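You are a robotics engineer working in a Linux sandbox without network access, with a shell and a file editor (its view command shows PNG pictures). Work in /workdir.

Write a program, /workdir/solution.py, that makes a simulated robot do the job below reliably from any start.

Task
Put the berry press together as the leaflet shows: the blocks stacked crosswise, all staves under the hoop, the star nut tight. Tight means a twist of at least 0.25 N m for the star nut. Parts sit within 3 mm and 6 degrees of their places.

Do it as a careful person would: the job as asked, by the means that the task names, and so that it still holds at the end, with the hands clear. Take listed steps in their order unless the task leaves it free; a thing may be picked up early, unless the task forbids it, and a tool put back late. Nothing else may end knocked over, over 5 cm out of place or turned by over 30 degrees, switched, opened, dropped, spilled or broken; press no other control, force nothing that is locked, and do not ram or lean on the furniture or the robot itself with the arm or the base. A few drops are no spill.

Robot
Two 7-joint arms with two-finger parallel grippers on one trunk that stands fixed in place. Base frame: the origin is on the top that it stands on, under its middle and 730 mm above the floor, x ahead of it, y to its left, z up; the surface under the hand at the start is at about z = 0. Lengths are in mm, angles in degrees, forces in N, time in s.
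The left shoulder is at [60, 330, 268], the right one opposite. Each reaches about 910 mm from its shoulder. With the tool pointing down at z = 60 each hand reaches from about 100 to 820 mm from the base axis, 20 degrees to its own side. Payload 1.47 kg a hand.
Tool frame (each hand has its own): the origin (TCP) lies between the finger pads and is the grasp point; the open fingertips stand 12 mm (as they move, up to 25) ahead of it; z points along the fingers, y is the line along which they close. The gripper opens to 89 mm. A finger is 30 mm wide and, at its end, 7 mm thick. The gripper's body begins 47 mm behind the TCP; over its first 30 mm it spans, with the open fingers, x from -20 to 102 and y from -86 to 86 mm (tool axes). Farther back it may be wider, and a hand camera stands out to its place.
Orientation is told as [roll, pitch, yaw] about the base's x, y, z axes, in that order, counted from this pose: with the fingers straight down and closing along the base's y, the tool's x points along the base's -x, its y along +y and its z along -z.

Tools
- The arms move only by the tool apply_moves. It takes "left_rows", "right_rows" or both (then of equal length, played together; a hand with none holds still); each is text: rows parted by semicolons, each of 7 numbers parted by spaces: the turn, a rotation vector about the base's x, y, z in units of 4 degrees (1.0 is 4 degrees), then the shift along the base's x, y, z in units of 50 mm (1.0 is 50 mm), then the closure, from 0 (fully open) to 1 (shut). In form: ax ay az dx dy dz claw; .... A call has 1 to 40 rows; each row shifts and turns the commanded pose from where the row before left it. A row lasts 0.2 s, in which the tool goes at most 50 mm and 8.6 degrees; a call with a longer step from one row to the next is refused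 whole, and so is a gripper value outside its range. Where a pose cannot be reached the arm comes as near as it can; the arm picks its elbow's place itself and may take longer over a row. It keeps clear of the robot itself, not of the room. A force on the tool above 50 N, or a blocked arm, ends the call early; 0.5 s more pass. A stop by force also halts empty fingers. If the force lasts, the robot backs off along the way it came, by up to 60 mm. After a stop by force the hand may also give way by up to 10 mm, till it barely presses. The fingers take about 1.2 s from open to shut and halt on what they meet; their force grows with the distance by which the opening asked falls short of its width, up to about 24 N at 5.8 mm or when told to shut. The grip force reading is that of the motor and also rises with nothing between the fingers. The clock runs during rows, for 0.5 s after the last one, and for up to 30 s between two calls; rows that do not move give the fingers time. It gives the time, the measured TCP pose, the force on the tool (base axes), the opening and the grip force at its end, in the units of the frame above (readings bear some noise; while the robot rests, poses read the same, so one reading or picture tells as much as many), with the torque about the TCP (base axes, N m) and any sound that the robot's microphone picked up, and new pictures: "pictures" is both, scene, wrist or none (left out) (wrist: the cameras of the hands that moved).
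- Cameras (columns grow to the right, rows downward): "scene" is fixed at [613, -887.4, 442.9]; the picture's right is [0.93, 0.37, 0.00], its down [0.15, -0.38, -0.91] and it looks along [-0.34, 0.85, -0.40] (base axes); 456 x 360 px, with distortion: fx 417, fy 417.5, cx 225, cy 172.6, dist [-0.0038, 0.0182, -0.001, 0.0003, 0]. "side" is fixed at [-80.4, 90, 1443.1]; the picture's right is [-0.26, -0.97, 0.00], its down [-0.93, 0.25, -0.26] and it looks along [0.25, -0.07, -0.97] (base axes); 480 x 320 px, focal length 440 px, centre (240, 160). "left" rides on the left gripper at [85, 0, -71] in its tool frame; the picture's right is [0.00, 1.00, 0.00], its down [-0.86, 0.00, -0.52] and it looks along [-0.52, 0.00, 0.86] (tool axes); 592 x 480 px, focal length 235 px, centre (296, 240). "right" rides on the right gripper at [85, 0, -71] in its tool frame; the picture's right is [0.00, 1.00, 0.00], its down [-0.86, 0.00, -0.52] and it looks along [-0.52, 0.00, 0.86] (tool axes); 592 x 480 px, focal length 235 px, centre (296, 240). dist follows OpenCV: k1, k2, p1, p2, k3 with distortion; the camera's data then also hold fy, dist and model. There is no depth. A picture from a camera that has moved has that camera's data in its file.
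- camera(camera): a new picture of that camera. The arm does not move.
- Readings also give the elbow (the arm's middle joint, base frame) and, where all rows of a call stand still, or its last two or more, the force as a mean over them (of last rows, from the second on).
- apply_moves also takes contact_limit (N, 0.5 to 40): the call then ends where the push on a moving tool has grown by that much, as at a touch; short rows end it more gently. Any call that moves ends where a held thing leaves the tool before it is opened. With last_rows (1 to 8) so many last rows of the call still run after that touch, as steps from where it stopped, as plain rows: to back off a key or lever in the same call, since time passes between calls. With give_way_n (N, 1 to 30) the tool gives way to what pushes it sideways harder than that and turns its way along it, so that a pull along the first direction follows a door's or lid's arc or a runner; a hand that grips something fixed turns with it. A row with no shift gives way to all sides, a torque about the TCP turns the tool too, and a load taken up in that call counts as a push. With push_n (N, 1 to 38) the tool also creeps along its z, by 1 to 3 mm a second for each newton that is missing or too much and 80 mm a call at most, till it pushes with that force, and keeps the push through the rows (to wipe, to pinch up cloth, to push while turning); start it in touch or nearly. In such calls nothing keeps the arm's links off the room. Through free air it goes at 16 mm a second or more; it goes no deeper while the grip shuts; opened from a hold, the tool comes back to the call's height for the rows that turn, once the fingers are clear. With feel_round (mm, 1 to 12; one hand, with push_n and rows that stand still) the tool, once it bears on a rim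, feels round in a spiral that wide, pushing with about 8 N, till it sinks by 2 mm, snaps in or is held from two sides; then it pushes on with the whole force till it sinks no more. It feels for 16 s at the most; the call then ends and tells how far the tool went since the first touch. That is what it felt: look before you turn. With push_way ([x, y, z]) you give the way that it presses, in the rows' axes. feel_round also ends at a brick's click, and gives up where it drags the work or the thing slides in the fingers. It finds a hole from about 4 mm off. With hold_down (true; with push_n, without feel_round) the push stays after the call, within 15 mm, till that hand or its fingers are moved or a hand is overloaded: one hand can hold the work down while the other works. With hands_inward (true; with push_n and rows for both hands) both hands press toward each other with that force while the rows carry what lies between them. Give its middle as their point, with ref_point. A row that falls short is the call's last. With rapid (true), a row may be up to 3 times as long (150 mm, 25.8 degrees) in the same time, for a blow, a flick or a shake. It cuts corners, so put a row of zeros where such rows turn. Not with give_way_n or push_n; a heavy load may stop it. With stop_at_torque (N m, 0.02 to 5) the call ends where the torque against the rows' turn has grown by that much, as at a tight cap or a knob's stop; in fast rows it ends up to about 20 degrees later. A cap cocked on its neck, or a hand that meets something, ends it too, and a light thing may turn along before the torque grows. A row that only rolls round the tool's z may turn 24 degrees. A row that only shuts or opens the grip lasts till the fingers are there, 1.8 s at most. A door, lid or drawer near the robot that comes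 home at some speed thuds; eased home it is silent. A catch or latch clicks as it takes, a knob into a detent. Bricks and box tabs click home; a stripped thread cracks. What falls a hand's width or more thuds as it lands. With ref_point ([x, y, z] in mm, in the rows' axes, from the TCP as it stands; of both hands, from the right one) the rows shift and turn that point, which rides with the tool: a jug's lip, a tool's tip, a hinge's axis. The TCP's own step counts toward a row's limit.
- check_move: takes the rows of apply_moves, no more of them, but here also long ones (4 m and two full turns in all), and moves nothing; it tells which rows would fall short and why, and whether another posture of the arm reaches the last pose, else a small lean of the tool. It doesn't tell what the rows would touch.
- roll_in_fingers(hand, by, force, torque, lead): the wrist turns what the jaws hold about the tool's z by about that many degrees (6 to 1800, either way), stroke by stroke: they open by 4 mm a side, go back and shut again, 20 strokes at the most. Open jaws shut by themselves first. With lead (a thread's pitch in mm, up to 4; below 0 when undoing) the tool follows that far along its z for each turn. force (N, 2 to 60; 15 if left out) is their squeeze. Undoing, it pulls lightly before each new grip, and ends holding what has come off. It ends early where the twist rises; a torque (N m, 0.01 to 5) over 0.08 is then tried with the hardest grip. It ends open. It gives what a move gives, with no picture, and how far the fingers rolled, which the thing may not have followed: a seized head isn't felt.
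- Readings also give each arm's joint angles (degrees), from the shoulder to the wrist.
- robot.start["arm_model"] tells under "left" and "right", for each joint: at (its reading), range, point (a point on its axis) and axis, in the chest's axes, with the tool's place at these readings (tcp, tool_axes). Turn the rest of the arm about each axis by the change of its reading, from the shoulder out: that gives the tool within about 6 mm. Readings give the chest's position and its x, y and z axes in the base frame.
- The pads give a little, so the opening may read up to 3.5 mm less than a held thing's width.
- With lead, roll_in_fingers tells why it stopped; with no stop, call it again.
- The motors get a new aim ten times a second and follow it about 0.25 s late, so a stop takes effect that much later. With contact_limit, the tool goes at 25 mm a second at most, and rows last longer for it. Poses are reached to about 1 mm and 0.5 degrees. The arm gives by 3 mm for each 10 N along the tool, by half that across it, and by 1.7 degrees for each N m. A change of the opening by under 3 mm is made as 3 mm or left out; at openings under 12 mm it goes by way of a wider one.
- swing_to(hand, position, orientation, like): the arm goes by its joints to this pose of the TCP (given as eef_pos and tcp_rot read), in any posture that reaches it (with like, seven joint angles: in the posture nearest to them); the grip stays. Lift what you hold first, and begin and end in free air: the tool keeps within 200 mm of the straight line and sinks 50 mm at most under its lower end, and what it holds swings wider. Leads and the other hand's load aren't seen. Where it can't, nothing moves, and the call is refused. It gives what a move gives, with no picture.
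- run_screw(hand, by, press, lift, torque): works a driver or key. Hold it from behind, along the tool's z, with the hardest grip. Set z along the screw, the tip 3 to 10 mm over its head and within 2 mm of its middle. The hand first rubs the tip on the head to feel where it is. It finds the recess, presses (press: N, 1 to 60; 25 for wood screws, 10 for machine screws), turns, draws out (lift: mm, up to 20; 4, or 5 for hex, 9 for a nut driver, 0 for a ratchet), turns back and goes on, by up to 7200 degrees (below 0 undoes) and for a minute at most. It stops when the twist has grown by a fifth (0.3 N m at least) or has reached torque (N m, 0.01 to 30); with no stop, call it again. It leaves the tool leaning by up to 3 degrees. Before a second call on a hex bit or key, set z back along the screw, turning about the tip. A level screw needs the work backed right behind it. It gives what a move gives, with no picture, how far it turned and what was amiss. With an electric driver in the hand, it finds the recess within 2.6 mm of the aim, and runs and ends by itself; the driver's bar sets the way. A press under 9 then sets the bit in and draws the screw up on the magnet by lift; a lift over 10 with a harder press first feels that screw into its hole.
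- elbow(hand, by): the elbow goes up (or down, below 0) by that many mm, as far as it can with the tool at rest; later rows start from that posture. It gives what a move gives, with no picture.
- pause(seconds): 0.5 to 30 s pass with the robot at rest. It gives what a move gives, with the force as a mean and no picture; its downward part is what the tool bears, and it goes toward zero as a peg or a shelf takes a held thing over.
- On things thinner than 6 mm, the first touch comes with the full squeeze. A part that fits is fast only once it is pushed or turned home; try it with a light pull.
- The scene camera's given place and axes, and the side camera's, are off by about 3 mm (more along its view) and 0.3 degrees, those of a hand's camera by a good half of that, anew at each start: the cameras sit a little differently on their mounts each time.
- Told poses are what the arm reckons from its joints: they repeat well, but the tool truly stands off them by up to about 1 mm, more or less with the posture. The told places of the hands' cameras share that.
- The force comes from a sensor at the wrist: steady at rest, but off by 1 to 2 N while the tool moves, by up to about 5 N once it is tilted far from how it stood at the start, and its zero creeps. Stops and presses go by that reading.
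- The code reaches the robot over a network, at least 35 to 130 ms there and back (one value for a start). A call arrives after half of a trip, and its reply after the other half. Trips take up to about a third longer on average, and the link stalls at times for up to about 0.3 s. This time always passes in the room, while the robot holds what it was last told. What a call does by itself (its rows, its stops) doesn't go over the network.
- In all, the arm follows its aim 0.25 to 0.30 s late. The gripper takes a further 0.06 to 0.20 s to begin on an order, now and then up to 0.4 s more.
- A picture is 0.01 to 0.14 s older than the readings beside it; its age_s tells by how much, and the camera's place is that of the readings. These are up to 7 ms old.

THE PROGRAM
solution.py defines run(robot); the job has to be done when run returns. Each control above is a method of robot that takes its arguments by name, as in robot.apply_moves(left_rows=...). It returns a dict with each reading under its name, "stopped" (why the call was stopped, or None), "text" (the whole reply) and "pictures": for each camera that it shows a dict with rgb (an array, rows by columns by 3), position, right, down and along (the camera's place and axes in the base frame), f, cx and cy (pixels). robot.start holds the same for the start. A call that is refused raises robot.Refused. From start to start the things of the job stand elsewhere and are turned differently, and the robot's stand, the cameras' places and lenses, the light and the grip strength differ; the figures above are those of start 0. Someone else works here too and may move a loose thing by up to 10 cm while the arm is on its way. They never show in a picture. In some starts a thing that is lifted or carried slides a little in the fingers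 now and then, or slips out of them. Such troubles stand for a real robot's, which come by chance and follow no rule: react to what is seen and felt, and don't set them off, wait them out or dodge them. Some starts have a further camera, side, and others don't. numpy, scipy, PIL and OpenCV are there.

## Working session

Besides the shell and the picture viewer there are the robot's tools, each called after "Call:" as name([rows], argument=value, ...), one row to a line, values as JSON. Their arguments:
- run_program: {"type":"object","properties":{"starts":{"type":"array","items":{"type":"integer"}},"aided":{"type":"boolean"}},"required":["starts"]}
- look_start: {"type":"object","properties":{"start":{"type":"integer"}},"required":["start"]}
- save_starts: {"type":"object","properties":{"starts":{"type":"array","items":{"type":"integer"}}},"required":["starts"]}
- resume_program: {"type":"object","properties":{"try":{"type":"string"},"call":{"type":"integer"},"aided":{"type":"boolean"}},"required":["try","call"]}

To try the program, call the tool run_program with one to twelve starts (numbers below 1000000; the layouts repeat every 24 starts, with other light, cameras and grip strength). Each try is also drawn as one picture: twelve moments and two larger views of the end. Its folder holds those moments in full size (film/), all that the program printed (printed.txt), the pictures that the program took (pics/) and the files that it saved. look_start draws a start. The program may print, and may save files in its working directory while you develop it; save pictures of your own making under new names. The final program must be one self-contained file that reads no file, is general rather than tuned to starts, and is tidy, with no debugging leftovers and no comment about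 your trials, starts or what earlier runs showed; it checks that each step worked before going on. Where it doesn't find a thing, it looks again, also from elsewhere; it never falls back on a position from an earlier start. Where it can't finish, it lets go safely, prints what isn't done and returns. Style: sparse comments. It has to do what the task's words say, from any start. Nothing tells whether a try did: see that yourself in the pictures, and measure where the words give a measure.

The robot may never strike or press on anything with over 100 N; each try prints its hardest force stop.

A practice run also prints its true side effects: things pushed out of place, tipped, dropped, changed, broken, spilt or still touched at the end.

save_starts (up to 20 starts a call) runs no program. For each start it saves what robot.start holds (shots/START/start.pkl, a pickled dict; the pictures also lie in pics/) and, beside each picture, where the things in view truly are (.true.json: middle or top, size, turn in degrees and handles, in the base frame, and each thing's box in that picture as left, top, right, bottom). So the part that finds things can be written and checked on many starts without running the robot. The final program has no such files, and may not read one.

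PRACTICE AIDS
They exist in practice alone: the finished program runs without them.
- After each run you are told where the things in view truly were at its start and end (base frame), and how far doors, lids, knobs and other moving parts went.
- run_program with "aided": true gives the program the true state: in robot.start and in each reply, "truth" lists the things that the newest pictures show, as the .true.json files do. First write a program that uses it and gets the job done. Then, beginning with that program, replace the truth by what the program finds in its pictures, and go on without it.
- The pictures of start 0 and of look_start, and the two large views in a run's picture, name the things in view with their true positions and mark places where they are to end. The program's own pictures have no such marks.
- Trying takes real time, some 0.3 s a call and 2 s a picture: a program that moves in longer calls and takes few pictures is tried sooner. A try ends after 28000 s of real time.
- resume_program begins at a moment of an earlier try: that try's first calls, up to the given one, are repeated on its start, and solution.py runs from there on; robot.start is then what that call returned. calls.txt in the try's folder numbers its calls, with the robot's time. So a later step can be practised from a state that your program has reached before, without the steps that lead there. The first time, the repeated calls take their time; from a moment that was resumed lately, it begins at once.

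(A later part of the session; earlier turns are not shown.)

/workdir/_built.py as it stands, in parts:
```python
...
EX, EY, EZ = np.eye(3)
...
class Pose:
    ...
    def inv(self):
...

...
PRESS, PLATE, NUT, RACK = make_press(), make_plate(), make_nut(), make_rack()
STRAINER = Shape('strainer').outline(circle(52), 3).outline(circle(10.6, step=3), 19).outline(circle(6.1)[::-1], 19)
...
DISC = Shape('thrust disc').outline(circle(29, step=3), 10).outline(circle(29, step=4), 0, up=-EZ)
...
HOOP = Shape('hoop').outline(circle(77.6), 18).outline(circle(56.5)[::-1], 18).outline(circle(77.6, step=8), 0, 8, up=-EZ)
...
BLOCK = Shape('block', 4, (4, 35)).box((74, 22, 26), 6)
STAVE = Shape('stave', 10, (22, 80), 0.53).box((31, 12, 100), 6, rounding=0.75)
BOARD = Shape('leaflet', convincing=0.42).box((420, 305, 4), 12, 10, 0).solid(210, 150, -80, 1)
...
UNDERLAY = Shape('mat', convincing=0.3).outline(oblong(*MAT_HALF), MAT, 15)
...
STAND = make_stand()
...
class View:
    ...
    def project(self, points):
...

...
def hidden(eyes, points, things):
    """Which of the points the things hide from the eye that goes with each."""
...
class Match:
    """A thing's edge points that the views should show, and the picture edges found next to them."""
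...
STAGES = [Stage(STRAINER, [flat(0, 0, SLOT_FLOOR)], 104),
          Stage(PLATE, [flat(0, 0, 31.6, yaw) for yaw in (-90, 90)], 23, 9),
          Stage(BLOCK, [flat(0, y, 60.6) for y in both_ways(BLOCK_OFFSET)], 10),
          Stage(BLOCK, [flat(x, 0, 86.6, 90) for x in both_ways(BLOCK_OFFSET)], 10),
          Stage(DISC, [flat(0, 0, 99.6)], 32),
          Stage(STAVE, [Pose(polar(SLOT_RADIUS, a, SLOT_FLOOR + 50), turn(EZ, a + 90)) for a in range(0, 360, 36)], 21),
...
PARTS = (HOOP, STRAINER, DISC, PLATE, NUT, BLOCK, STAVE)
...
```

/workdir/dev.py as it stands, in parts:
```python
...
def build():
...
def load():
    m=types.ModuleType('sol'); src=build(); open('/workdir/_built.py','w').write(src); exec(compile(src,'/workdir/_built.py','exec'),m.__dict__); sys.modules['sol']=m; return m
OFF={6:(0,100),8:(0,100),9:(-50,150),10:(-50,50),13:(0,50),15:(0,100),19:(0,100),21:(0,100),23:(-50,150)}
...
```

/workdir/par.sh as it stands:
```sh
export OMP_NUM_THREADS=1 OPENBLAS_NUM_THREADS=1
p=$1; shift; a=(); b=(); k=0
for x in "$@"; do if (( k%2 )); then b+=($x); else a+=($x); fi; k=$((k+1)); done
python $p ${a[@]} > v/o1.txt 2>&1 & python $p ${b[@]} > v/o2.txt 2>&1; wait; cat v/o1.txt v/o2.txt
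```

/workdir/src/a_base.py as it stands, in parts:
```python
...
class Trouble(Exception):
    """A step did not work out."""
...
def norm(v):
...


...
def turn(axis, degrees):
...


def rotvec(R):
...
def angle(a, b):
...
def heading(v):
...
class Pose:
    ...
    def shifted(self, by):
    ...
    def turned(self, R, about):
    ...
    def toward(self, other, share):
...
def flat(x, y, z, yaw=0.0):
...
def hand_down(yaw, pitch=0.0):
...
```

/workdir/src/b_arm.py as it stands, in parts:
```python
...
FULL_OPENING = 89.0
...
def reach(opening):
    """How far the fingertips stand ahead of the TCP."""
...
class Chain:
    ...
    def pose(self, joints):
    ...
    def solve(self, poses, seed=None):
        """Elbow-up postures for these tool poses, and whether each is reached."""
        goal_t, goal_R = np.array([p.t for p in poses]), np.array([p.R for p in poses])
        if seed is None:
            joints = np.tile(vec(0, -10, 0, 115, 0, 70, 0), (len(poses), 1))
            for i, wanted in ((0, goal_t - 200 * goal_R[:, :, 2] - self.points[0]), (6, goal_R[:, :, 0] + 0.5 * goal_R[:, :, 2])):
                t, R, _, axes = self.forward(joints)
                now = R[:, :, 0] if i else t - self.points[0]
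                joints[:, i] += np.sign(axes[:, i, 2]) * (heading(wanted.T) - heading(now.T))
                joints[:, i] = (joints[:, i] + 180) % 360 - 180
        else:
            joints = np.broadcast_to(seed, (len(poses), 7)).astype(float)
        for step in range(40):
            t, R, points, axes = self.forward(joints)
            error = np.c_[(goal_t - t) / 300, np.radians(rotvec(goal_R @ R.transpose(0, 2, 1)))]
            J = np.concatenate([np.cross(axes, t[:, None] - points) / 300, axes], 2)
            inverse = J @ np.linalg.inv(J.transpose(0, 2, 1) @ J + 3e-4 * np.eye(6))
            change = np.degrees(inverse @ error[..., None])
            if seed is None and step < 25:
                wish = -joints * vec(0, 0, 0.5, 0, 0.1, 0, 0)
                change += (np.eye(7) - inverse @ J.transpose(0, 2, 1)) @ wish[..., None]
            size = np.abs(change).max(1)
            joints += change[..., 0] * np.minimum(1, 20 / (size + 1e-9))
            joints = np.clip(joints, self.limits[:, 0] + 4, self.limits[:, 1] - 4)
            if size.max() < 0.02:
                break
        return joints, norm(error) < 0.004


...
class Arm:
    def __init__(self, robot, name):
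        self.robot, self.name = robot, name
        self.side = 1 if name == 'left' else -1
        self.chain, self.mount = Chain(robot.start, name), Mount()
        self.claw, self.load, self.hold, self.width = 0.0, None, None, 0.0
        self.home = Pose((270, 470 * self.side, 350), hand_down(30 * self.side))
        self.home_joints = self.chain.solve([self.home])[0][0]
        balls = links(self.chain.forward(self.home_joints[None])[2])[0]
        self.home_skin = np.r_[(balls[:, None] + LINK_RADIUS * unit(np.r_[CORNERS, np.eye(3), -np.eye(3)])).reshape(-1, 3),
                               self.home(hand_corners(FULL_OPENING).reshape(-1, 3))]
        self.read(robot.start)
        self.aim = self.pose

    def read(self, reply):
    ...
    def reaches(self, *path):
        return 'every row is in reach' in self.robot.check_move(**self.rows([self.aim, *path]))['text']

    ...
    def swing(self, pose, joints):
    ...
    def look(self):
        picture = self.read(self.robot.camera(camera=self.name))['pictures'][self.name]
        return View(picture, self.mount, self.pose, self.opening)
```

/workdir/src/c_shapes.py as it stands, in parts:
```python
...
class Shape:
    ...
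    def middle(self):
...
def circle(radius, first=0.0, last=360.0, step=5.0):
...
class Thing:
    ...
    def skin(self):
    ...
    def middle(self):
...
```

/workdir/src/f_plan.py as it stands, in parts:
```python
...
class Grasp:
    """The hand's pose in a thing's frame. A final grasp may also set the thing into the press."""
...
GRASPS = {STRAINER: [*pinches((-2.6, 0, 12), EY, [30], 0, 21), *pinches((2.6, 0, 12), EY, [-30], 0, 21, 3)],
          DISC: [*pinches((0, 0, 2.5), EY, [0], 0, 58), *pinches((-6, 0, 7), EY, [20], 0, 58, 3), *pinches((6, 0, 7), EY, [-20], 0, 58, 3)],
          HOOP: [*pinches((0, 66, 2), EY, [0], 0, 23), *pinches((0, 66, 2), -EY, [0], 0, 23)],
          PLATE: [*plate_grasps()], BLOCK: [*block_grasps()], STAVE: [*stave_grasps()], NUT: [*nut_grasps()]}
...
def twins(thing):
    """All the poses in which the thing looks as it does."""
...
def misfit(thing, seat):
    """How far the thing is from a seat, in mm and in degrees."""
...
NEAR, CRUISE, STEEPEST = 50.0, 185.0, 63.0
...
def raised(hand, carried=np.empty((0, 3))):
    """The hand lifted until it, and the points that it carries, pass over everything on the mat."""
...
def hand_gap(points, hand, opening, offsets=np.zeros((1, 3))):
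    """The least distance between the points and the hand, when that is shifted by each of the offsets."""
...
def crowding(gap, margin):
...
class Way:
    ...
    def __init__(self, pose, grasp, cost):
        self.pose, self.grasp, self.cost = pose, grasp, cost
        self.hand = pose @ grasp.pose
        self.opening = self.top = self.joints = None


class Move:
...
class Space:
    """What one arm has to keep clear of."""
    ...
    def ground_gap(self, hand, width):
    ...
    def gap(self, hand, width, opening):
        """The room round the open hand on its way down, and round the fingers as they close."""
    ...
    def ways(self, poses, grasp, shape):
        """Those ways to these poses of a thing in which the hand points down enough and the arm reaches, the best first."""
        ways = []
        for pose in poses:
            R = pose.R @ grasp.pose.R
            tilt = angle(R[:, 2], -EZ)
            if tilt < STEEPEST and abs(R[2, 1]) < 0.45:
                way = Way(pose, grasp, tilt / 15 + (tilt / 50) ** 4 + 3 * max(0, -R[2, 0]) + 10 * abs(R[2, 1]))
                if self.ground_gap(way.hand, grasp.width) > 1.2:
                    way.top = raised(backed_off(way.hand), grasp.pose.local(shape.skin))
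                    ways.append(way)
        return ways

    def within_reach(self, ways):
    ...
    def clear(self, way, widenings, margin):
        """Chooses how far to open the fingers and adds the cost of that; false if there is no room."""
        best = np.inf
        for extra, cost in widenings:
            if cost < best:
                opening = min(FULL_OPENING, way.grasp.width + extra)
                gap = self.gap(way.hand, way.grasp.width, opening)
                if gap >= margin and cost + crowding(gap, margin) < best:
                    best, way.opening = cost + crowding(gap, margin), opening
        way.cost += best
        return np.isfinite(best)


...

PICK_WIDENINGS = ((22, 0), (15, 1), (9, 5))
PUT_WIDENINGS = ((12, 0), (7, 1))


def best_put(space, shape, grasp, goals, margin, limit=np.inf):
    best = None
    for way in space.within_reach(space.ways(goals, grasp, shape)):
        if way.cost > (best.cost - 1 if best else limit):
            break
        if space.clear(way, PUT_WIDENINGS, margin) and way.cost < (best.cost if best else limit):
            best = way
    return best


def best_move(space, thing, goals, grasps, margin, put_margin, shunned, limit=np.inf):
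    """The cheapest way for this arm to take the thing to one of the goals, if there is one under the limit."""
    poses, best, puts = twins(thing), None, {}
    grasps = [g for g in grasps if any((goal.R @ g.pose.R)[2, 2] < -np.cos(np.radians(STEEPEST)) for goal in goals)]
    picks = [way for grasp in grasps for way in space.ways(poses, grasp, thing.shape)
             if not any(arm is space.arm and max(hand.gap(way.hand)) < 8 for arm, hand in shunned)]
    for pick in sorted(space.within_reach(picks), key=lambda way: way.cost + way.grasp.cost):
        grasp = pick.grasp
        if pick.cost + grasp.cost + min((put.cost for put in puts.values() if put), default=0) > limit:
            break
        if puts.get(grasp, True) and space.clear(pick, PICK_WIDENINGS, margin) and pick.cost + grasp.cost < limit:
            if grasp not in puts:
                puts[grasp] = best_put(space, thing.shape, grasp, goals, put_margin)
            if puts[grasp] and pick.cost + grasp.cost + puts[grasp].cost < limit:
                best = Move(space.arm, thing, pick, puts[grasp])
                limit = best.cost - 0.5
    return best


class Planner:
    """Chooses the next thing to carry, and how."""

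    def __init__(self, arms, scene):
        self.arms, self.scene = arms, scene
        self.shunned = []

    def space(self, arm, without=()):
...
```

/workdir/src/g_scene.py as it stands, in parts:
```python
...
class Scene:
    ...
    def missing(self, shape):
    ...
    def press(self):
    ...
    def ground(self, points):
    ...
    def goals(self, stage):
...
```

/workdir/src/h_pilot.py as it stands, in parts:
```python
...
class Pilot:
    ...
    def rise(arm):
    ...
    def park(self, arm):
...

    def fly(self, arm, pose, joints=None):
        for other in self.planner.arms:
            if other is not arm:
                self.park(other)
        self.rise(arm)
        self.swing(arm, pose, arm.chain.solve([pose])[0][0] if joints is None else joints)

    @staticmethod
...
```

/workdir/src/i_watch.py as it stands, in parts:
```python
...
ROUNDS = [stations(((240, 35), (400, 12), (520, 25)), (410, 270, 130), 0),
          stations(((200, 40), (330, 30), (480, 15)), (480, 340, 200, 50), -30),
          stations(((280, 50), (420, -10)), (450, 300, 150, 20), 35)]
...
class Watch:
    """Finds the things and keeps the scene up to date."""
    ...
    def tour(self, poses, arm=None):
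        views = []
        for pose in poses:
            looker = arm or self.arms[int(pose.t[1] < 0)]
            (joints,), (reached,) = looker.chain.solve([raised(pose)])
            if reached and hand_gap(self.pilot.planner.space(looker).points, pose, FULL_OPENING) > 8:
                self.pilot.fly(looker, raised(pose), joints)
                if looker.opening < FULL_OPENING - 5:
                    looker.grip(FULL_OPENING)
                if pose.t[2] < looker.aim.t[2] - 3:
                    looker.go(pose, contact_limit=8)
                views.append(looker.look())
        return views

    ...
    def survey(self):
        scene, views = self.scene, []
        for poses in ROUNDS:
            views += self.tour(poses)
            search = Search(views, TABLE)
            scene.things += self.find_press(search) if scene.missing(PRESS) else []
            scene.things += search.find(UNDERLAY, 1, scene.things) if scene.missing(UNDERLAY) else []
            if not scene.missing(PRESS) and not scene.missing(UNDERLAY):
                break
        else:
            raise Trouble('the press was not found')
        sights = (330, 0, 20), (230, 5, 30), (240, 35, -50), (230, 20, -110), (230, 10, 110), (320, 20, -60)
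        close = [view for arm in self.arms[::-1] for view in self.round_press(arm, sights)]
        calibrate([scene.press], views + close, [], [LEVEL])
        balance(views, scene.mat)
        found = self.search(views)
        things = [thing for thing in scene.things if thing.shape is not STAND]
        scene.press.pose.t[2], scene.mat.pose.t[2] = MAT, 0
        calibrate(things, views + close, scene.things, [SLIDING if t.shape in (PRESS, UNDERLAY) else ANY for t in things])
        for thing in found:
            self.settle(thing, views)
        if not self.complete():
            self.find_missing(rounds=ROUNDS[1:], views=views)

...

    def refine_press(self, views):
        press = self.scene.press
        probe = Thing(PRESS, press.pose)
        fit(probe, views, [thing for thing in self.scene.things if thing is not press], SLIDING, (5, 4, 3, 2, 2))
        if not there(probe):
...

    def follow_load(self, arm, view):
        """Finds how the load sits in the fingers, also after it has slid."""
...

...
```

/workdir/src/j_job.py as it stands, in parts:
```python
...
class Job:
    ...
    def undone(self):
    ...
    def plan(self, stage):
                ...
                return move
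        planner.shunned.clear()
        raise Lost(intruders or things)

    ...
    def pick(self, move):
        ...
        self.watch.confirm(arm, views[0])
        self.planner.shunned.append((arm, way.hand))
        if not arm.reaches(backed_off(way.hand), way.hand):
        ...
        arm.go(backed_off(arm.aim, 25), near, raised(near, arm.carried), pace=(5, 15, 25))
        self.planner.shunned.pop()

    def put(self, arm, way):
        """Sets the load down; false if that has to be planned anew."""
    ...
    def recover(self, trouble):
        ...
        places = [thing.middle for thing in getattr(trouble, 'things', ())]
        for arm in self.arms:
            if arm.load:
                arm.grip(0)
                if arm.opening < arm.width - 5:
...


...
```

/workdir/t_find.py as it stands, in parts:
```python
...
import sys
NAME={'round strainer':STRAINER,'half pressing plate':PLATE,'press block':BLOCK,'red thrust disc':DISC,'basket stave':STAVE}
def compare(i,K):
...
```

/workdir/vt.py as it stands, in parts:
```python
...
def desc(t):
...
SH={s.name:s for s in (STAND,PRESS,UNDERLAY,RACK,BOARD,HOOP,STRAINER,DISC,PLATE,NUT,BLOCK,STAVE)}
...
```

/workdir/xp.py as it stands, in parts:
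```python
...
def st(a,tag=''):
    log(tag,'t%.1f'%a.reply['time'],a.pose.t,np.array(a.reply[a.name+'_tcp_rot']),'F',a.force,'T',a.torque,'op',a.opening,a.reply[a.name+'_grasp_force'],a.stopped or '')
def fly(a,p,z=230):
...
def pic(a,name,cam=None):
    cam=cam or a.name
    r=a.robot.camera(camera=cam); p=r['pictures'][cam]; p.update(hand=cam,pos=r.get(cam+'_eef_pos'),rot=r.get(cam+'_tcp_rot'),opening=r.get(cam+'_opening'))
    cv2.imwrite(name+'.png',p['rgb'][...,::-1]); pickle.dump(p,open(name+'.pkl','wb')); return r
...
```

```bash
cd /workdir && python - <<'E'
p='/workdir/src/f_plan.py'; s=open(p).read()
i=s.index('PICK_WIDENINGS =')
s=s[:i]+'''PICK_WIDENINGS = ((22, 0), (15, 1), (9, 5))
PUT_WIDENINGS = ((12, 0), (7, 1))


def best_put(space, shape, grasp, goals, margin):
    best = None
    for way in space.within_reach(space.ways(goals, grasp, shape)):
        if best and way.cost > best.cost - 1:
            break
        if space.clear(way, PUT_WIDENINGS, margin) and (not best or way.cost < best.cost):
            best = way
    return best


def best_move(space, thing, goals, grasps, margin, put_margin, limit):
    """The cheapest way for this arm to take the thing to one of the goals, if there is one under the limit."""
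    poses, best, puts = twins(thing), None, {}
    grasps = [g for g in grasps if any((goal.R @ g.pose.R)[2, 2] < -np.cos(np.radians(STEEPEST)) for goal in goals)]
    picks = [way for grasp in grasps for way in space.ways(poses, grasp, thing.shape)]
    for pick in sorted(space.within_reach(picks), key=lambda way: way.cost + way.grasp.cost):
        grasp = pick.grasp
        if pick.cost + grasp.cost + min((put.cost for put in puts.values() if put), default=0) > limit:
            break
        if puts.get(grasp, True) and space.clear(pick, PICK_WIDENINGS, margin) and pick.cost + grasp.cost < limit:
            if grasp not in puts:
                puts[grasp] = best_put(space, thing.shape, grasp, goals, put_margin)
            if puts[grasp] and pick.cost + grasp.cost + puts[grasp].cost < limit:
                best = Move(space.arm, thing, pick, puts[grasp])
                limit = best.cost - 0.5
    return best


def lying(R):
    """The nearest turn in which one of the thing's axes is upright."""
    k = np.abs(R[2]).argmax()
    axis = R[:, k] * np.sign(R[2, k])
    return turn(np.cross(axis, EZ), angle(axis, EZ)) @ R


def upright(thing):
    return max(twin.R[2, 2] for twin in twins(thing)) > 0.9


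def resting(shape, spot, R):
    """The poses in which a shape that is turned by R, and then about the vertical, rests on a spot."""
    lift = spot - R @ shape.middle
    lift[2] = spot[2] - (shape.skin @ R[2]).min()
    return [Pose(lift, R).turned(turn(EZ, yaw), spot) for yaw in range(0, 360, 30)]


class Planner:
    """Chooses the next thing to carry, and how."""

    def __init__(self, arms, scene):
        self.arms, self.scene = arms, scene

    def space(self, arm, without=()):
        other, = (a for a in self.arms if a is not arm)
        skins = [thing.skin for thing in self.scene.things if thing not in without]
        return Space(arm, np.concatenate(skins + [other.home_skin]), self.scene)

    def spots(self, thing):
        """Free places on the mat, the roomiest and nearest first."""
        grid = self.scene.mat.pose(vec(*itertools.product(range(-120, 131, 10), range(-380, 381, 10), [MAT])))
        others = [t for t in self.scene.things if t is not thing and t.shape is not UNDERLAY]
        taken = np.concatenate([t.skin for t in others] + [[t.middle for t in others]])
        room = cKDTree(taken[:, :2]).query(grid[:, :2])[0] - np.abs(thing.shape.skin[:, :2]).max()
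        liking = np.minimum(room, 65) - norm(grid - thing.middle) / 40
        liking[room < 10] = -np.inf
        spots = []
        while len(spots) < 6 and np.isfinite(liking.max()):
            spots.append(grid[liking.argmax()])
            liking[norm(grid - spots[-1]) < 100] = -np.inf
        return spots

    def covering(self, thing, without=()):
        """The loose things that lie over this one."""
        points = thing.pose(thing.shape.core)
        return [other for other in self.scene.parts if other is not thing and other not in without
                and hidden(points + 300 * EZ, points, [other]).any()]

    def cheapest(self, things, goals, grasps, margins, without=()):
        best = None
        for thing in things:
            if self.covering(thing, without):
                continue
            for arm in sorted(self.arms, key=lambda arm: -arm.side * thing.middle[1]):
                space = self.space(arm, [thing, *without])
                best = best_move(space, thing, goals, grasps, *margins, best.cost - 0.5 if best else np.inf) or best
            if best and best.cost < 7:
                break
        return best

    def to_seat(self, things, goals, margin, without=()):
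        grasps = [grasp for grasp in GRASPS[things[0].shape] if grasp.final]
        return self.cheapest(things, goals, grasps, (margin, 0.3), without)

    def aside(self, thing, margin, turns, goals=(), without=()):
        """A move to a free place; with goals, to one from which the thing can go on toward them."""
        for R in turns:
            for spot in self.spots(thing):
                poses = resting(thing.shape, spot, R)
                for _ in range(3):
                    move = self.cheapest([thing], poses, GRASPS[thing.shape], (margin, 3), without)
                    if not move:
                        break
                    if not goals or self.goes_on(thing, move.put.pose, goals, without):
                        return move
                    poses = [pose for pose in poses if pose.gap(move.put.pose)[1] > 40]
        return None

    def goes_on(self, thing, pose, goals, without):
        real, thing.pose = thing.pose, pose
        move = self.to_seat([thing], goals, 3, without) if upright(thing) else self.aside(thing, 3, [np.eye(3)], (), without)
        thing.pose = real
        return move and move.cost < 25

    @staticmethod
    def turns(thing):
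        """The ways to put the thing down: upright, as it lies, or halfway round if it is upside down."""
        R = lying(thing.pose.R)
        if upright(thing):
            return [np.eye(3)]
        return [np.eye(3), turn(EY, 90) if R[2, 2] < -0.9 else R]

    def next_move(self, things, goals, margin):
        """A move to a seat, or else one that makes it possible."""
        move = self.to_seat(things, goals, margin)
        if move and move.cost < 16:
            return move
        for thing in sorted(things, key=lambda thing: -thing.skin[:, 2].max()):
            if not upright(thing) and thing.moves < 6:
                turning = self.aside(thing, margin, [np.eye(3)], goals)
                if turning and (not move or turning.cost < move.cost):
                    return turning
        for thing in things:
            move = move or thing.moves < 6 and self.make_room(thing, goals, margin)
        return move

    def make_room(self, thing, goals, margin, depth=2):
        """A move that puts the thing aside, or one of those that stand in the way of that."""
        move = self.aside(thing, margin, self.turns(thing), goals)
        if move or not depth:
            return move
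        neighbours = sorted((t for t in self.scene.parts if t is not thing and not t.seat and t.moves < 4),
                            key=lambda t: norm(t.middle - thing.middle))[:5]
        for without in [[t] for t in neighbours] + [neighbours + self.covering(thing)]:
            wanted = goals and self.to_seat([thing], goals, margin, without)
            wanted = wanted or self.aside(thing, margin, self.turns(thing), (), without)
            for blocker in self.blockers(wanted, margin) if wanted else ():
                move = self.make_room(blocker, (), margin, depth - 1)
                if move:
                    return move
        return None

    def blockers(self, move, margin):
        ways = (move.pick, move.put)
        return self.covering(move.thing) + [
            thing for thing in self.scene.parts if thing is not move.thing and not thing.seat
            and any(Space(move.arm, thing.skin, self.scene).gap(w.hand, w.grasp.width, w.opening) < margin + 3 for w in ways)]

    def clear_press(self, intruders, stage, margin):
        """A move that takes a stray part in the press to its seat, or out."""
        for thing in intruders:
            move = len(intruders) == 1 and thing.shape is stage.shape and self.to_seat([thing], self.scene.goals(stage), margin)
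            move = move or self.aside(thing, margin, self.turns(thing))
            if move:
                return move
        return None

    def put_down(self, arm, goals):
        """A way to put the load down as it now sits in the fingers: at one of the goals, or else aside."""
        thing, space = arm.load, self.space(arm, [arm.load])
        grasp = Grasp(arm.hold.inv(), arm.width + 1)
        places = [resting(thing.shape, spot, R) for R in [np.eye(3), lying(thing.pose.R)] for spot in self.spots(thing)]
        for poses in [goals] + places:
            way = best_put(space, thing.shape, grasp, poses, 0.3)
            if way:
                return way
        raise Trouble(f'no place for the {thing.shape.name}')
'''
s=s.replace("self.opening = self.top = self.joints = None","self.opening = self.gap = self.top = self.joints = None")
s=s.replace("best, way.opening = cost + crowding(gap, margin), opening","best, way.opening, way.gap = cost + crowding(gap, margin), opening, gap")
s=s.replace('''                if self.ground_gap(way.hand, grasp.width) > 1.2:''','''                if self.ground_gap(way.hand, grasp.width) > 1.2 and not any(max(way.hand.gap(bad)) < 8 for bad in self.arm.shunned):''')
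s=s.replace('''"""Those ways to these poses of a thing in which the hand points down enough and the arm reaches, the best first."""''','''"""Those ways to these poses of a thing in which the hand points down enough."""''')
open(p,'w').write(s)
p='/workdir/src/b_arm.py'; s=open(p).read()
s=s.replace("        self.home = Pose((270","        self.shunned = []\n        self.home = Pose((270")
open(p,'w').write(s)
p='/workdir/src/j_job.py'; s=open(p).read()
s=s.replace("self.planner.shunned.append((arm, way.hand))","arm.shunned.append(way.hand)").replace("self.planner.shunned.pop()","arm.shunned.pop()")
s=s.replace("        planner.shunned.clear()\n","        for arm in self.arms:\n            arm.shunned.clear()\n")
open(p,'w').write(s)
E
cat > t_plan.py <<'E'
from vt import *
import sys,types
class FakeRobot:
    def __init__(s,i): s.start=pickle.load(open(f'shots/{i}/start.pkl','rb'))
def setup(i):
    L,E=pickle.load(open(f'/workdir/data/found{i}.pkl','rb')); K=[Thing(SH[n],Pose(t,R),s) for n,t,R,s in L]
    J=Job(FakeRobot(i)); sc=J.scene; sc.things=K
    p=sc.press; p.pose=flat(*p.pose.t[:2],8,heading(p.pose.R[:,0])); sc.mat.pose.t[2]=0
    for k in sc.parts:
        R=lying(k.pose.R)
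        if norm(rotvec(R@k.pose.R.T))<3.5:
            k.pose=k.pose.turned(R@k.pose.R.T,k.middle); d=sc.ground(k.middle)-k.skin[:,2].min()
            if abs(d)<4: k.pose=k.pose.shifted(EZ*d)
    return J
def go(i,verbose,stop=None):
    J=setup(i); sc=J.scene
    t00=time.time(); txt=''
    while J.undone():
        st=J.undone()[0]; t0=time.time()
        try: m=J.plan(st)
        except Trouble as e:
            things=e.things; G=sc.goals(st)
            if stop: return J
            txt+=' FAIL(%s %s)'%(st.shape.name,[t.middle.round() for t in things]); things[0].seat=G[0].seat; things[0].pose=G[0].shifted(-EZ*st.drop); continue
        th=m.thing; final=isinstance(m.put.pose,Goal)
        if verbose: print('%.1fs'%(time.time()-t0),desc(th),m.arm.name,'final' if final else 'aside %s'%m.put.pose.t.round(),'gap %.1f %.1f'%(m.pick.gap,m.put.gap),'cost %.1f %.1f %.1f'%(m.pick.cost,m.pick.grasp.cost,m.put.cost),'w',m.pick.grasp.width,'op',m.pick.opening,m.put.opening,'tilt %d %d'%(angle(m.pick.hand.R[:,2],-EZ),angle(m.put.hand.R[:,2],-EZ)))
        txt+=' %s%s%d%s'%(th.shape.name[:1] if th.shape is not NUT else 'N',m.arm.name[0].upper(),m.cost,'' if final else '*')+('!' if m.pick.gap<3 else '')
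        th.moves+=1
        if final: th.pose=m.put.pose.shifted(-EZ*st.drop); th.seat=m.put.pose.seat
        else: th.pose=m.put.pose; th.seat=None
    print(i,'%.0fs'%(time.time()-t00),txt,flush=True)
if __name__=='__main__':
    for i in sys.argv[1:]: go(int(i),len(sys.argv)==2)
E
sed -i 's/^        rest=\[t.score.*$/        rest=[]/' t_find.py
bash par.sh t_plan.py $(seq 0 23) 2>&1 | sort -n
```

```text
0 15s  sL7 hL7 hL10 bR8 bR10 bL9 bR15 tR1 sR1 sL1 sR0 sR1 sR1 sL0 sL1 sL1 sL17* sL1 sR23* sL15* sL1 hR11 NL1
1 5s  sR6 hL8 hR11 bR6 bL6 bR2 bR8 tR1 sR0 sL0 sL0 sR1 sR1 sR1 sR1 sL15* sL1 sL16* sL1 sR22* sL2 hR11 NL4
2 11s  sL7 hL9 hR11 bR4 bL9 bR20 bR34 tL3 sL1 sL0 sL4 sL1 sL1 sR0 sL1 sL18* sL2 sR16* sR1 sR4* sR17* sL1 hR12 NR0
3 13s  sL7 hL8 hR9 bL7 bR19 bL23 bR19 tL1 sL1 sR0 sL3 sR1 sL1 sR0 sR1 sL1 sR20 sL17* sL15* sL1 hR11 NR14* NR1
4 127s  sL7 hR9 hL14 bR5 bL8 bR18 bL24 tR1 sR0 sL1 sR1 sR0 sR1 sL1 sR1 sR1 sL34*! sR14* sL1 sL18* sL0 hR11 NL1
5 7s  sL7 hL9 hL13 bR6 bR6 bR8 bL11 tR1 sL1 sR0 sR0 sR1 sR1 sL1 sR1 sR1 sR15* sL1 sR35* sL1 hR11 NL1
6 11s  sL7 hR6 hL9 bL6 bR11 bL13 bR6* bL14 tR1 sR0 sL1 sR1 sL1 sR1 sR14* sR1 sL15* sL1 sL15* sL1 sR16* sR1 sL19* sL1 hR11 NL1
7 7s  sL7 hL8 hR9 bL6 bR8 bR4 bL10 tR1 sL1 sR0 sL1 sR1 sL1 sL1 sR3 sR1 sR19* sL1 sL19* sL1 hR11 NL1
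8 38s  sL7 hL26* hL7 FAIL(half plate [array([420., 338.,  16.])]) bR5 bR11 bL13 bR28 tR1 sL0 sR1 sR1 sL0 sL1 sL1 sR1 sR1 sL1 sL20* sL1 hR11 NL1
9 8s  sR7 hL11 hL36 bL7 bR10 bR18 bL21 tR1 sR1 sL0 sL0 sL1 sL1 sL1 sL2 sL1 sL15* sR2 sL13* sR1 hL11 NL1
10 15s  sR7 hR8 hL11 bR6 bR10 bR15 bL9* bR15 tL1 sL1 sL1 sR1 sL1 sL1 sR1 sL1 sR0 sR17* sL1 sL15* sL1 hL11 NL1
11 6s  sL7 hR9 hR11 bL6 bL7 bR2 bR14 tR1 sL1 sR0 sR0 sL1 sR0 sL1 sL1 sL1 sR37* sL1 sL18* sL1 hR11 NL1
12 9s  sL7 hL9 hR9 bR6 bL6 bL1 bR9 tR1 sR1 sL1 sL1 sR1 sL1 sR1 sR1 sR1 sL1 sL6* sL15* sL1 hR11 NL1
13 13s  sL7 hL13 hL14 bR7 bL7 bR10 bL12 tR1 sL0 sL1 sL2 sL1 sL1 sL0 sR0 sR16* sL1 sL9* sL2 sR1 hR11 NL1
14 8s  sL7 hL8 hR10 bR6 bL6 bR10 bR15 tR0 sR0 sR0 sL1 sL0 sL1 sR1 sL1 sL18* sL1 sL16* sL1 sR10* sL1 hR11 NL1
15 11s  sL7 hL8 hR14* hL13 bR7 bL8 bL8 bL15 tR1 sL1 sL1 sR1 sL0 sR0 sL1 sR1 sR15* sR1 sR15* sR1 sL16* sL1 hR11 NL9* NL1
16 9s  sL7 hR12 hL37 bR4 bL8 bR13 bL26 tR1 sR1 sL1 sR0 sL1 sL1 sR1 sR22* sL1 sR15* sL1 sR25* sL1 sL19* sL1 hR11 NL1
17 15s  sL7 hL8 hR26 bL8 bR10 bL16 bR26 tL7 sR0 sL0 sL1 sL1 sL1 sL1 sR1 sR13 sL14* sL1 sR19* sR1 hR11 NL1
18 6s  sL7 hR9 hL10 bR4 bL12 bL9 bL15 tR1 sR0 sL1 sR1 sL1 sR1 sL0 sR6 sR1 sR18* sL1 sR15* sL1 hR11 NL1
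19 9s  sL7 hL11 hR37 bL6 bL8 bR4 bL19 tR1 sL1 sR1 sR1 sL0 sR1 sL1 sL1 sL17* sL1 sR16* sL1 sL15* sL1 hR11 NL1
20 7s  sL7 hL9 hR9 bL4 bR7 bR1 bL14 tR1 sL1 sL2 sL0 sL1 sR1 sR3 sR1 sR1 sR11* sL1 sR1 hR11 NR7* NR2
21 8s  sL7 hL8 hL16 bR6 bL10 bL10 bR19* bR2 tR1 sL1 sR1 sL1 sR0 sR1 sL1 sL0 sL1 sR15* sL1 sL25* sL1 hR11 NL1
22 30s  sL7 hR9 hL9 bL6 bL6 bR16 sR9* bR41*! bR18* bR2 tR1 sL0 sR0 sR0 sL1 sR1 sL1 sL12* sL1 sL22* sR1 sL17* sL1 sR19* sR0 hR11 NL1
23 9s  sR7 hL10 hL15* hR11 bR6 bL8 bR20 bL33 tR1 sL0 sL1 sL1 sR1 sR1 sL2 sL1 sL1 sR16* sR2 sR14* sR1 hL11 NL1
```

```bash
cd /workdir && cat > harness.py <<'E'
import os
os.environ.setdefault('OMP_NUM_THREADS','1')
import sys; sys.path.insert(0,'/workdir')
import dev,pickle,cv2,time,traceback,functools,numpy as np
cv2.setNumThreads(1)
S=dev.load(); globals().update({k:v for k,v in S.__dict__.items() if not k.startswith('__')})
open('built.py','w').write(dev.build())
LOG=open('log.txt','w'); T0=time.time(); ST=dict(n=0,t=0,truth={},pic=0,rt=0,job=None,view=None)
os.makedirs('ov',exist_ok=True)
def log(*a): print('%4d %5.0f %4.0f'%(ST['n'],ST['t'],time.time()-T0),*a,file=LOG,flush=True)
NAME={'round strainer':STRAINER,'half pressing plate':PLATE,'press block':BLOCK,'red thrust disc':DISC,'basket stave':STAVE}
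def f1(v): return '('+' '.join('%.1f'%x for x in np.ravel(v))+')'
def desc(t):
    R=t.pose.R; return '%s %s y%.1f t%.1f sc%.2f%s'%(t.shape.name,f1(t.middle),heading(R[:,0]),angle(R[:,2],EZ),t.score,'L' if t.level else '')
def err(t):
    L=[k for k in ST['truth'] if NAME.get(k['name']) is t.shape]
    if not L: return ''
    k=min(L,key=lambda k:norm(np.array(k['centre'])-t.middle)); e=t.middle-k['centre']
    if norm(e)>25: return ''
    return 'ERR%s true y%s t%s'%(f1(e),k['yaw'],k['tilt'])
class Proxy:
    def __init__(s,r): s.r=r; s.start=r.start; s.Refused=r.Refused
    def __getattr__(s,name):
        f=getattr(s.r,name)
        def call(**k):
            t=time.time(); ST['n']+=1
            try: r=f(**k)
            except s.r.Refused as e:
                log('   REFUSED',name,str(e)[:200]); raise
            ST['rt']+=time.time()-t; ST['t']=r.get('time',ST['t'])
            if name=='camera': ST['truth']=r.get('truth',[])
            hand=k.get('hand') or k.get('camera') or ('left' if 'left_rows' in k else 'right')
            if name=='check_move':
                if 'every row is in reach' not in r['text']: log('   CHECK',r['text'][:300])
            elif name!='camera':
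                log('      .',name[:5],hand[0],f1(r[hand+'_eef_pos']),f1(r[hand+'_tcp_rot']),'F',f1(r[hand+'_wrist_force']),'op',r[hand+'_opening'],'j7 %.0f'%r[hand+'_joint angles'][6],(r.get('stopped') or '').replace('the force on the tool changed by as much as was asked','TOUCH').split('; the commanded')[0][:160])
                snd=[v for kk,v in r.items() if 'sound' in kk or 'heard' in kk]
                if snd: log('   SOUND',snd)
            return r
        return call
COL={'stave':(0,255,0),'block':(255,255,0),'base':(0,255,255)}
def overlay(view,tag,things=None):
    allt=ST['job'].scene.things; s=2
    im=cv2.resize(view.rgb[...,::-1],None,fx=s,fy=s,interpolation=cv2.INTER_CUBIC)
    for t in things or allt:
        if not len(t.shape.points): continue
        m=Match(t,[view],allt)
        for u,v in view.project(t.pose(t.shape.points[m.index])):
            cv2.circle(im,(int(((u+.5)*s-.5)*16),int(((v+.5)*s-.5)*16)),16,COL.get(t.shape.name,(255,0,255)),-1,cv2.LINE_AA,4)
    cv2.imwrite('ov/%04d_%s.jpg'%(view.n,tag),im,[1,88])
def dump(tag):
    J=ST['job']
    d=dict(things=[(t.shape.name,t.pose.t,t.pose.R,t.score,t.level,t.moves,[(i,j) for i,st in enumerate(STAGES) for j,q in enumerate(st.seats) if q is t.seat]) for t in J.scene.things],
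        arms=[dict(error=a.mount.error.copy(),white=a.mount.white,claw=a.claw,aim=(a.aim.t,a.aim.R),load=J.scene.things.index(a.load) if a.load in J.scene.things else None,hold=a.hold and (a.hold.t,a.hold.R),width=a.width) for a in J.arms],start={k:v for k,v in J.robot.start.items() if k!='pictures'})
    pickle.dump(d,open('ov/%04d_%s.state'%(ST['n'],tag),'wb'))
def wrap(cls,name,before=None,after=None):
    raw=cls.__dict__[name]; static=isinstance(raw,staticmethod); f=raw.__func__ if static else raw
    def g(*a,**k):
        c=before(*a,**k) if before else None
        try: r=f(*a,**k)
        except Trouble as e:
            if after: after(c,e,*a,**k)
            raise
        if after: after(c,r,*a,**k)
        return r
    setattr(cls,name,staticmethod(g) if static else g)
def a_look(c,v,arm):
    v.n=ST['n']; ST['view']=v
    pickle.dump(dict(jpg=cv2.imencode('.png',v.rgb)[1],told=(v.told.t,v.told.R),f=v.f,centre=v.centre,tool=(v.tool.t,v.tool.R),opening=arm.opening,hand=arm.name,error=arm.mount.error.copy(),white=arm.mount.white,truth=ST['truth']),open('ov/%04d.view'%v.n,'wb'))
wrap(Arm,'look',after=a_look)
def a_survey(c,r,w,*a,**k):
    log('SURVEY',r or '',[f1(a.mount.error*[1,1,1,10,10,10]) for a in w.arms],'missing',[(s.name,w.scene.missing(s)) for s in (RACK,BOARD,*PARTS) if w.scene.missing(s)])
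    for t in w.scene.things[1:]:
        if t not in c: log('    ',desc(t),err(t))
wrap(Watch,'survey',lambda w:[],a_survey)
wrap(Watch,'find_missing',lambda w,*a,**k:(log('FIND',a and a[0]),list(w.scene.things))[1],a_survey)
def a_gone(c,r,w,views,*a):
    if r: log('  GONE',[desc(t) for t in r]); overlay(views[-1],'gone')
wrap(Watch,'gone',after=a_gone)
def a_refine(c,r,w,t,views):
    log('   refine',desc(t),'moved',f1(t.pose.t-c.t),'%.1f'%c.gap(t.pose)[1],err(t),r or ''); overlay(views[-1],'refine',[t])
wrap(Watch,'refine',lambda w,t,v:t.pose,a_refine)
def a_press(c,r,w,views): log('   press moved',f1(w.scene.press.pose.t-c.t),'%.2f'%c.gap(w.scene.press.pose)[1],r or '')
wrap(Watch,'refine_press',lambda w,v:w.scene.press.pose,a_press)
def a_load(c,r,w,arm,view):
    d=arm.hold@c.inv(); t=arm.load
    log('   load',desc(t),'in hand',f1(arm.hold(t.shape.middle)-c(t.shape.middle)),f1(rotvec(d.R)),err(t)); overlay(view,'load',[t,w.scene.press])
wrap(Watch,'follow_load',lambda w,arm,v:arm.hold,a_load)
def a_plan(c,m,j,st):
    if isinstance(m,Exception): return log('PLAN failed',st.name,m)
    log('PLAN',st.name,'%.1fs'%(time.time()-c),desc(m.thing),m.arm.name,'final' if isinstance(m.put.pose,Goal) else 'ASIDE','to',f1(m.put.pose.t),'gap %.1f %.1f'%(m.pick.gap,m.put.gap),'cost %.1f %.1f %.1f'%(m.pick.cost,m.pick.grasp.cost,m.put.cost),'w',m.pick.grasp.width,'op',m.pick.opening,m.put.opening,'tilt %d %d'%(angle(m.pick.hand.R[:,2],-EZ),angle(m.put.hand.R[:,2],-EZ)))
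wrap(Job,'plan',lambda j,st:(dump('plan'),time.time())[1],a_plan)
def a_lower(c,r,j,arm,target,stage): log('  LOWER',r,'calls',ST['n']-c[0],'height %.1f'%(arm.load.pose.t[2]-target.t[2]),'side',f1((arm.aim.t-c[1])[:2]))
wrap(Job,'lower',lambda j,arm,*a:(ST['n'],arm.aim.t),a_lower)
def a_check(c,r,j,arm,t,seat):
    log('  CHECK',desc(t),'seated' if t.seat else 'NOT SEATED' if seat else 'aside',f1(misfit(t,j.scene.press.pose@seat)) if seat else '',err(t),r or '')
wrap(Job,'check',after=a_check)
wrap(Job,'recover',lambda j,t:log('TROUBLE',t))
wrap(Planner,'put_down',lambda p,arm,goals:log('  REPLAN put',len(goals)))
init=Job.__init__
def init2(s,r): init(s,r); ST['job']=s
Job.__init__=init2
SH={s.name:s for s in (STAND,PRESS,UNDERLAY,RACK,BOARD,HOOP,STRAINER,DISC,PLATE,NUT,BLOCK,STAVE)}
def restore(J,d):
    J.scene.things[:]=[]
    for n,t,R,sc,lv,mv,seat in d['things']:
        k=Thing(SH[n],Pose(t,R),sc); k.level,k.moves=lv,mv; k.seat=STAGES[seat[0][0]].seats[seat[0][1]] if seat else None; J.scene.things.append(k)
    for a,e in zip(J.arms,d['arms']):
        a.mount.error,a.mount.white,a.claw,a.aim,a.width=e['error'],e['white'],e['claw'],Pose(*e['aim']),e['width']
        if e['load'] is not None: a.load,a.hold=J.scene.things[e['load']],Pose(*e['hold'])
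def main(robot,state=None):
    robot=Proxy(robot)
    if state:
        d=pickle.load(open(state,'rb')); robot.start={**d['start'],**robot.start}; ST['n']=int(os.path.basename(state)[:4])
        Watch.survey=lambda w:restore(ST['job'],d)
    try: S.run(robot)
    except Exception:
        log('CRASH',traceback.format_exc()); print('CRASH')
    log('END','undone',[s.name for s in ST['job'].undone()],'robot time %.0f'%ST['rt'])
E
cat > solution.py <<'E'
exec(open('/workdir/harness.py').read())
def run(robot): main(robot)
E
```

```text
(no output)
```

Call:
run_program(starts=[0,1], aided=true)

```text
start 0: the program ran to its end; ended at 14 s after 3 calls; force stops 0; side effects: none; picture: runs/021_start0/film.png
truly, at the start (base frame, mm): round strainer middle [360.0, 110.0, 18.0], turned -90.0 degrees; half pressing plate middle [391.0, 260.0, 16.0], turned -90.0 degrees; half pressing plate middle [287.0, 314.0, 16.0], turned -15.0 degrees; press block middle [190.0, 344.0, 21.0], turned 106.0 degrees; press block middle [154.0, 72.0, 18.0], turned -163.0 degrees; press block middle [152.0, -274.0, 18.0], turned -5.0 degrees; press block middle [158.0, -414.0, 18.0], turned 37.0 degrees; red thrust disc middle [377.0, -260.0, 13.0], turned 7.0 degrees; basket stave middle [553.0, 81.0, 10.0], turned -94.0 degrees; basket stave middle [466.0, 19.0, 58.0], turned -119.0 degrees; basket stave middle [537.0, 248.0, 50.0], turned 159.0 degrees; basket stave middle [542.0, 160.0, 50.0], turned 17.0 degrees; basket stave middle [434.0, 364.0, 50.0], turned 122.0 degrees; basket stave middle [504.0, -102.0, 58.0], turned 34.0 degrees; basket stave middle [482.0, -152.0, 58.0], turned -26.0 degrees; basket stave middle [548.0, -265.0, 6.0], turned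 -26.0 degrees
truly, at the end (base frame, mm): round strainer middle [360.0, 110.0, 18.0], turned -90.0 degrees; half pressing plate middle [391.0, 260.0, 16.0], turned -90.0 degrees; half pressing plate middle [287.0, 314.0, 16.0], turned -15.0 degrees; press block middle [190.0, 344.0, 21.0], turned 106.0 degrees; press block middle [154.0, 72.0, 18.0], turned -163.0 degrees; press block middle [152.0, -274.0, 18.0], turned -5.0 degrees; press block middle [158.0, -414.0, 18.0], turned 37.0 degrees; red thrust disc middle [377.0, -260.0, 13.0], turned 7.0 degrees; basket stave middle [553.0, 81.0, 10.0], turned -94.0 degrees; basket stave middle [466.0, 19.0, 58.0], turned -119.0 degrees; basket stave middle [537.0, 248.0, 50.0], turned 159.0 degrees; basket stave middle [542.0, 160.0, 50.0], turned 17.0 degrees; basket stave middle [434.0, 364.0, 50.0], turned 122.0 degrees; basket stave middle [504.0, -102.0, 58.0], turned 34.0 degrees; basket stave middle [482.0, -152.0, 58.0], turned -26.0 degrees; basket stave middle [548.0, -265.0, 6.0], turned -26.0 degrees
CRASH

start 1: the program ran to its end; ended at 14 s after 3 calls; force stops 0; side effects: none; picture: runs/021_start1/film.png
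truly, at the start (base frame, mm): round strainer middle [337.0, 94.0, 18.0], turned -85.0 degrees; half pressing plate middle [391.0, 260.0, 16.0], turned -90.0 degrees; half pressing plate middle [302.0, 281.0, 16.0], turned 80.0 degrees; press block middle [215.0, 315.0, 21.0], turned -61.0 degrees; press block middle [194.0, 94.0, 21.0], turned 124.0 degrees; press block middle [94.0, -155.0, 13.0], turned -152.0 degrees; press block middle [220.0, -395.0, 21.0], turned -90.0 degrees; red thrust disc middle [390.0, -245.0, 13.0], turned -90.0 degrees; basket stave middle [494.0, -51.0, 58.0], turned 4.0 degrees; basket stave middle [557.0, 112.0, 10.0], turned 114.0 degrees; basket stave middle [569.0, 165.0, 16.0], turned -179.0 degrees; basket stave middle [542.0, 208.0, 50.0], turned 178.0 degrees; basket stave middle [540.0, 348.0, 50.0], turned 7.0 degrees; basket stave middle [470.0, -235.0, 58.0], turned -90.0 degrees; basket stave middle [464.0, -182.0, 58.0], turned 119.0 degrees; basket stave middle [508.0, -369.0, 58.0], turned 46.0 degrees
truly, at the end (base frame, mm): round strainer middle [337.0, 94.0, 18.0], turned -85.0 degrees; half pressing plate middle [391.0, 260.0, 16.0], turned -90.0 degrees; half pressing plate middle [302.0, 281.0, 16.0], turned 80.0 degrees; press block middle [215.0, 315.0, 21.0], turned -61.0 degrees; press block middle [194.0, 94.0, 21.0], turned 124.0 degrees; press block middle [94.0, -155.0, 13.0], turned -152.0 degrees; press block middle [220.0, -395.0, 21.0], turned -90.0 degrees; red thrust disc middle [390.0, -245.0, 13.0], turned -90.0 degrees; basket stave middle [494.0, -51.0, 58.0], turned 4.0 degrees; basket stave middle [557.0, 112.0, 10.0], turned 114.0 degrees; basket stave middle [569.0, 165.0, 16.0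], turned -179.0 degrees; basket stave middle [542.0, 208.0, 50.0], turned 178.0 degrees; basket stave middle [540.0, 348.0, 50.0], turned 7.0 degrees; basket stave middle [470.0, -235.0, 58.0], turned -90.0 degrees; basket stave middle [464.0, -182.0, 58.0], turned 119.0 degrees; basket stave middle [508.0, -369.0, 58.0], turned 46.0 degrees
CRASH
```

```bash
cd /workdir && cat runs/021_start0/log.txt
```

```text
   1     7    4       . swing r (270.1 -469.8 350.0) (0.2 -0.1 -29.8) F (0.1 0.0 0.0) op 88.9 j7 171 
   2    14    8       . swing l (269.0 409.7 223.1) (0.2 35.1 0.2) F (0.1 0.1 -0.3) op 88.9 j7 169 
   3    14    8 CRASH Traceback (most recent call last):
  File "<string>", line 116, in main
  File "/workdir/_built.py", line 1950, in run
    job.work()
    ~~~~~~~~^^
  File "/workdir/_built.py", line 1729, in work
    self.watch.survey()
    ~~~~~~~~~~~~~~~~~^^
  File "<string>", line 60, in g
  File "/workdir/_built.py", line 1585, in survey
    views += self.tour(poses)
             ~~~~~~~~~^^^^^^^
  File "/workdir/_built.py", line 1570, in tour
    views.append(looker.look())
                 ~~~~~~~~~~~^^
  File "<string>", line 60, in g
  File "/workdir/_built.py", line 274, in look
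    picture = self.read(self.robot.camera(camera=self.name))['pictures'][self.name]
              ~~~~~~~~~^^^^^^^^^^^^^^^^^^^^^^^^^^^^^^^^^^^^^
  File "/workdir/_built.py", line 208, in read
    self.pose = Pose(value('eef_pos'), Rotation.from_euler('xyz', value('tcp_rot'), degrees=True).as_matrix() @ DOWN)
                     ~~~~~^^^^^^^^^^^
  File "/workdir/_built.py", line 206, in value
    return np.array(reply[f'{self.name}_{key}'], float)
                    ~~~~~^^^^^^^^^^^^^^^^^^^^^^
KeyError: 'left_eef_pos'

   3    14    8 END undone ['strainer', 'half plates', 'lower blocks', 'upper blocks', 'thrust disc', 'staves', 'hoop', 'star nut'] robot time 8
```

```bash
cd /workdir && python - <<'E'
p='src/b_arm.py'; s=open(p).read()
s=s.replace("picture = self.read(self.robot.camera(camera=self.name))['pictures'][self.name]","picture = self.robot.camera(camera=self.name)['pictures'][self.name]")
s=s.replace("hand_down(30 * self.side))","hand_down(-80 * self.side))")
open(p,'w').write(s)
p='src/i_watch.py'; s=open(p).read()
s=s.replace('''                self.pilot.fly(looker, raised(pose), joints)
''','''                self.pilot.visit(looker, raised(pose), joints)
''')
open(p,'w').write(s)
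p='src/h_pilot.py'; s=open(p).read()
s=s.replace('''    def fly(self, arm, pose, joints=None):
        for other in self.planner.arms:
            if other is not arm:
                self.park(other)
        self.rise(arm)
        self.swing(arm, pose, arm.chain.solve([pose])[0][0] if joints is None else joints)
''','''    def make_way(self, arm):
        for other in self.planner.arms:
            if other is not arm:
                self.park(other)
        self.rise(arm)

    def fly(self, arm, pose, joints):
        self.make_way(arm)
        self.swing(arm, pose, joints)

    def visit(self, arm, pose, joints):
        """Like fly, but a short way is gone straight, in whatever posture."""
        self.make_way(arm)
        distance, degrees = arm.aim.gap(pose)
        if distance < 220 and degrees < 50 and arm.reaches(pose):
            arm.go(pose)
        else:
            self.swing(arm, pose, joints)
''')
open(p,'w').write(s)
E
python - <<'E'
import sys; sys.path.insert(0,'/workdir')
from t_plan import *
J=setup(0)
for a in J.arms:
    print(a.home_joints)
    for r in ROUNDS:
        P=[p for p in r if (p.t[1]<0)==(a.side<0)]
        q,ok=a.chain.solve([raised(p) for p in P]); print(ok*1,q[:,6].round())
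E
```

```text
[-33.65 -43.81   0.01 133.22   0.01  90.59  66.34]
[1 0 1 1 0 1 0 0 1] [ 169. -171. -154. -158. -171.  171.  171. -171. -162.]
[1 1 0 1 1 0 1 1 1 1 1 0] [ 144.  167. -171. -161. -169.  171.  162.  146.  143.  157.  170. -171.]
[0 1 1 1 1 1 1 1] [-171. -161. -145. -134. -107. -122. -143. -164.]
[-33.65 -43.87   0.   133.26   0.    90.62  66.37]
[1 1 1 1 0 1 0 0 1] [ 169. -171. -154. -158. -171.  171.  171. -171. -162.]
[1 1 0 1 1 0 1 1 1 1 1 0] [ 144.  167. -171. -161. -169.  171.  162.  146.  143.  157.  171. -171.]
[0 1 1 1 1 1 1 1] [-171. -161. -145. -134. -107. -122. -143. -164.]
```

```bash
cd /workdir && python - <<'E'
p='src/b_arm.py'; s=open(p).read()
s=s.replace('''            J = np.concatenate([np.cross(axes, t[:, None] - points) / 300, axes], 2)
''','''            J = np.concatenate([np.cross(axes, t[:, None] - points) / 300, axes], 2)
            J[:, 6] *= (np.abs(joints[:, 6:]) < 170) | (joints[:, 6:] * np.sum(J[:, 6] * error, 1, keepdims=True) < 0)
''')
open(p,'w').write(s)
p='src/h_pilot.py'; s=open(p).read()
i=s.index('    def visit'); j=s.index('    @staticmethod\n    def clearance')
s=s[:i]+'''    def visit(self, arm, pose):
        """Takes the empty hand to a pose in whatever posture; false if that is out of reach."""
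        self.make_way(arm)
        points = self.planner.space(arm).points
        path = [arm.aim.toward(pose, share) for share in np.linspace(0.1, 0.9, 9)]
        if all(hand_gap(points, step, FULL_OPENING) > 20 for step in path) and arm.reaches(pose):
            arm.go(pose, pace=40)
            return True
        (joints,), (reached,) = arm.chain.solve([pose])
        if reached:
            self.swing(arm, pose, joints)
        return reached

'''+s[j:]
open(p,'w').write(s)
p='src/i_watch.py'; s=open(p).read()
i=s.index("            (joints,), (reached,) = looker"); j=s.index("                if looker.opening")
s=s[:i]+'''            if hand_gap(self.pilot.planner.space(looker).points, pose, FULL_OPENING) > 8 and self.pilot.visit(looker, raised(pose)):
'''+s[j:]
open(p,'w').write(s)
E
python - <<'E'
import sys; sys.path.insert(0,'/workdir')
from t_plan import *
J=setup(0)
for a in J.arms[:1]:
    print(a.home_joints)
    for r in ROUNDS:
        P=[p for p in r if (p.t[1]<0)==(a.side<0)]
        q,ok=a.chain.solve([raised(p) for p in P]); print(ok*1,q[:,6].round(),q[:,2].round(),[round(hand_gap(J.planner.space(a).points,p,89)) for p in P])
E
```

```text
[-33.65 -43.81   0.01 133.22   0.01  90.59  66.34]
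[1 1 1 1 1 1 1 1 1] [ 169. -171. -154. -158. -171.  171.  171. -171. -162.] [  0.  -2.  -0.   0. -50.   0.  -6.  12.   1.] [30, 30, 30, 30, 30, 30, 30, 30, 30]
[1 1 1 1 1 1 1 1 1 1 1 1] [ 144.  167. -171. -161. -169.  109.  162.  146.  143.  157.  170. -171.] [  1.   0. -14.   0.   0.  59.   0.   0.  -0.  -0.  -0.  21.] [30, 30, 30, 30, 30, 30, 30, 30, 30, 30, 30, 30]
[1 1 1 1 1 1 1 1] [ -89. -161. -145. -134. -107. -122. -143. -164.] [-64.  -0.  -1.  -0.  -0.   0.   0.   0.] [30, 30, 30, 30, 30, 30, 30, 30]
```

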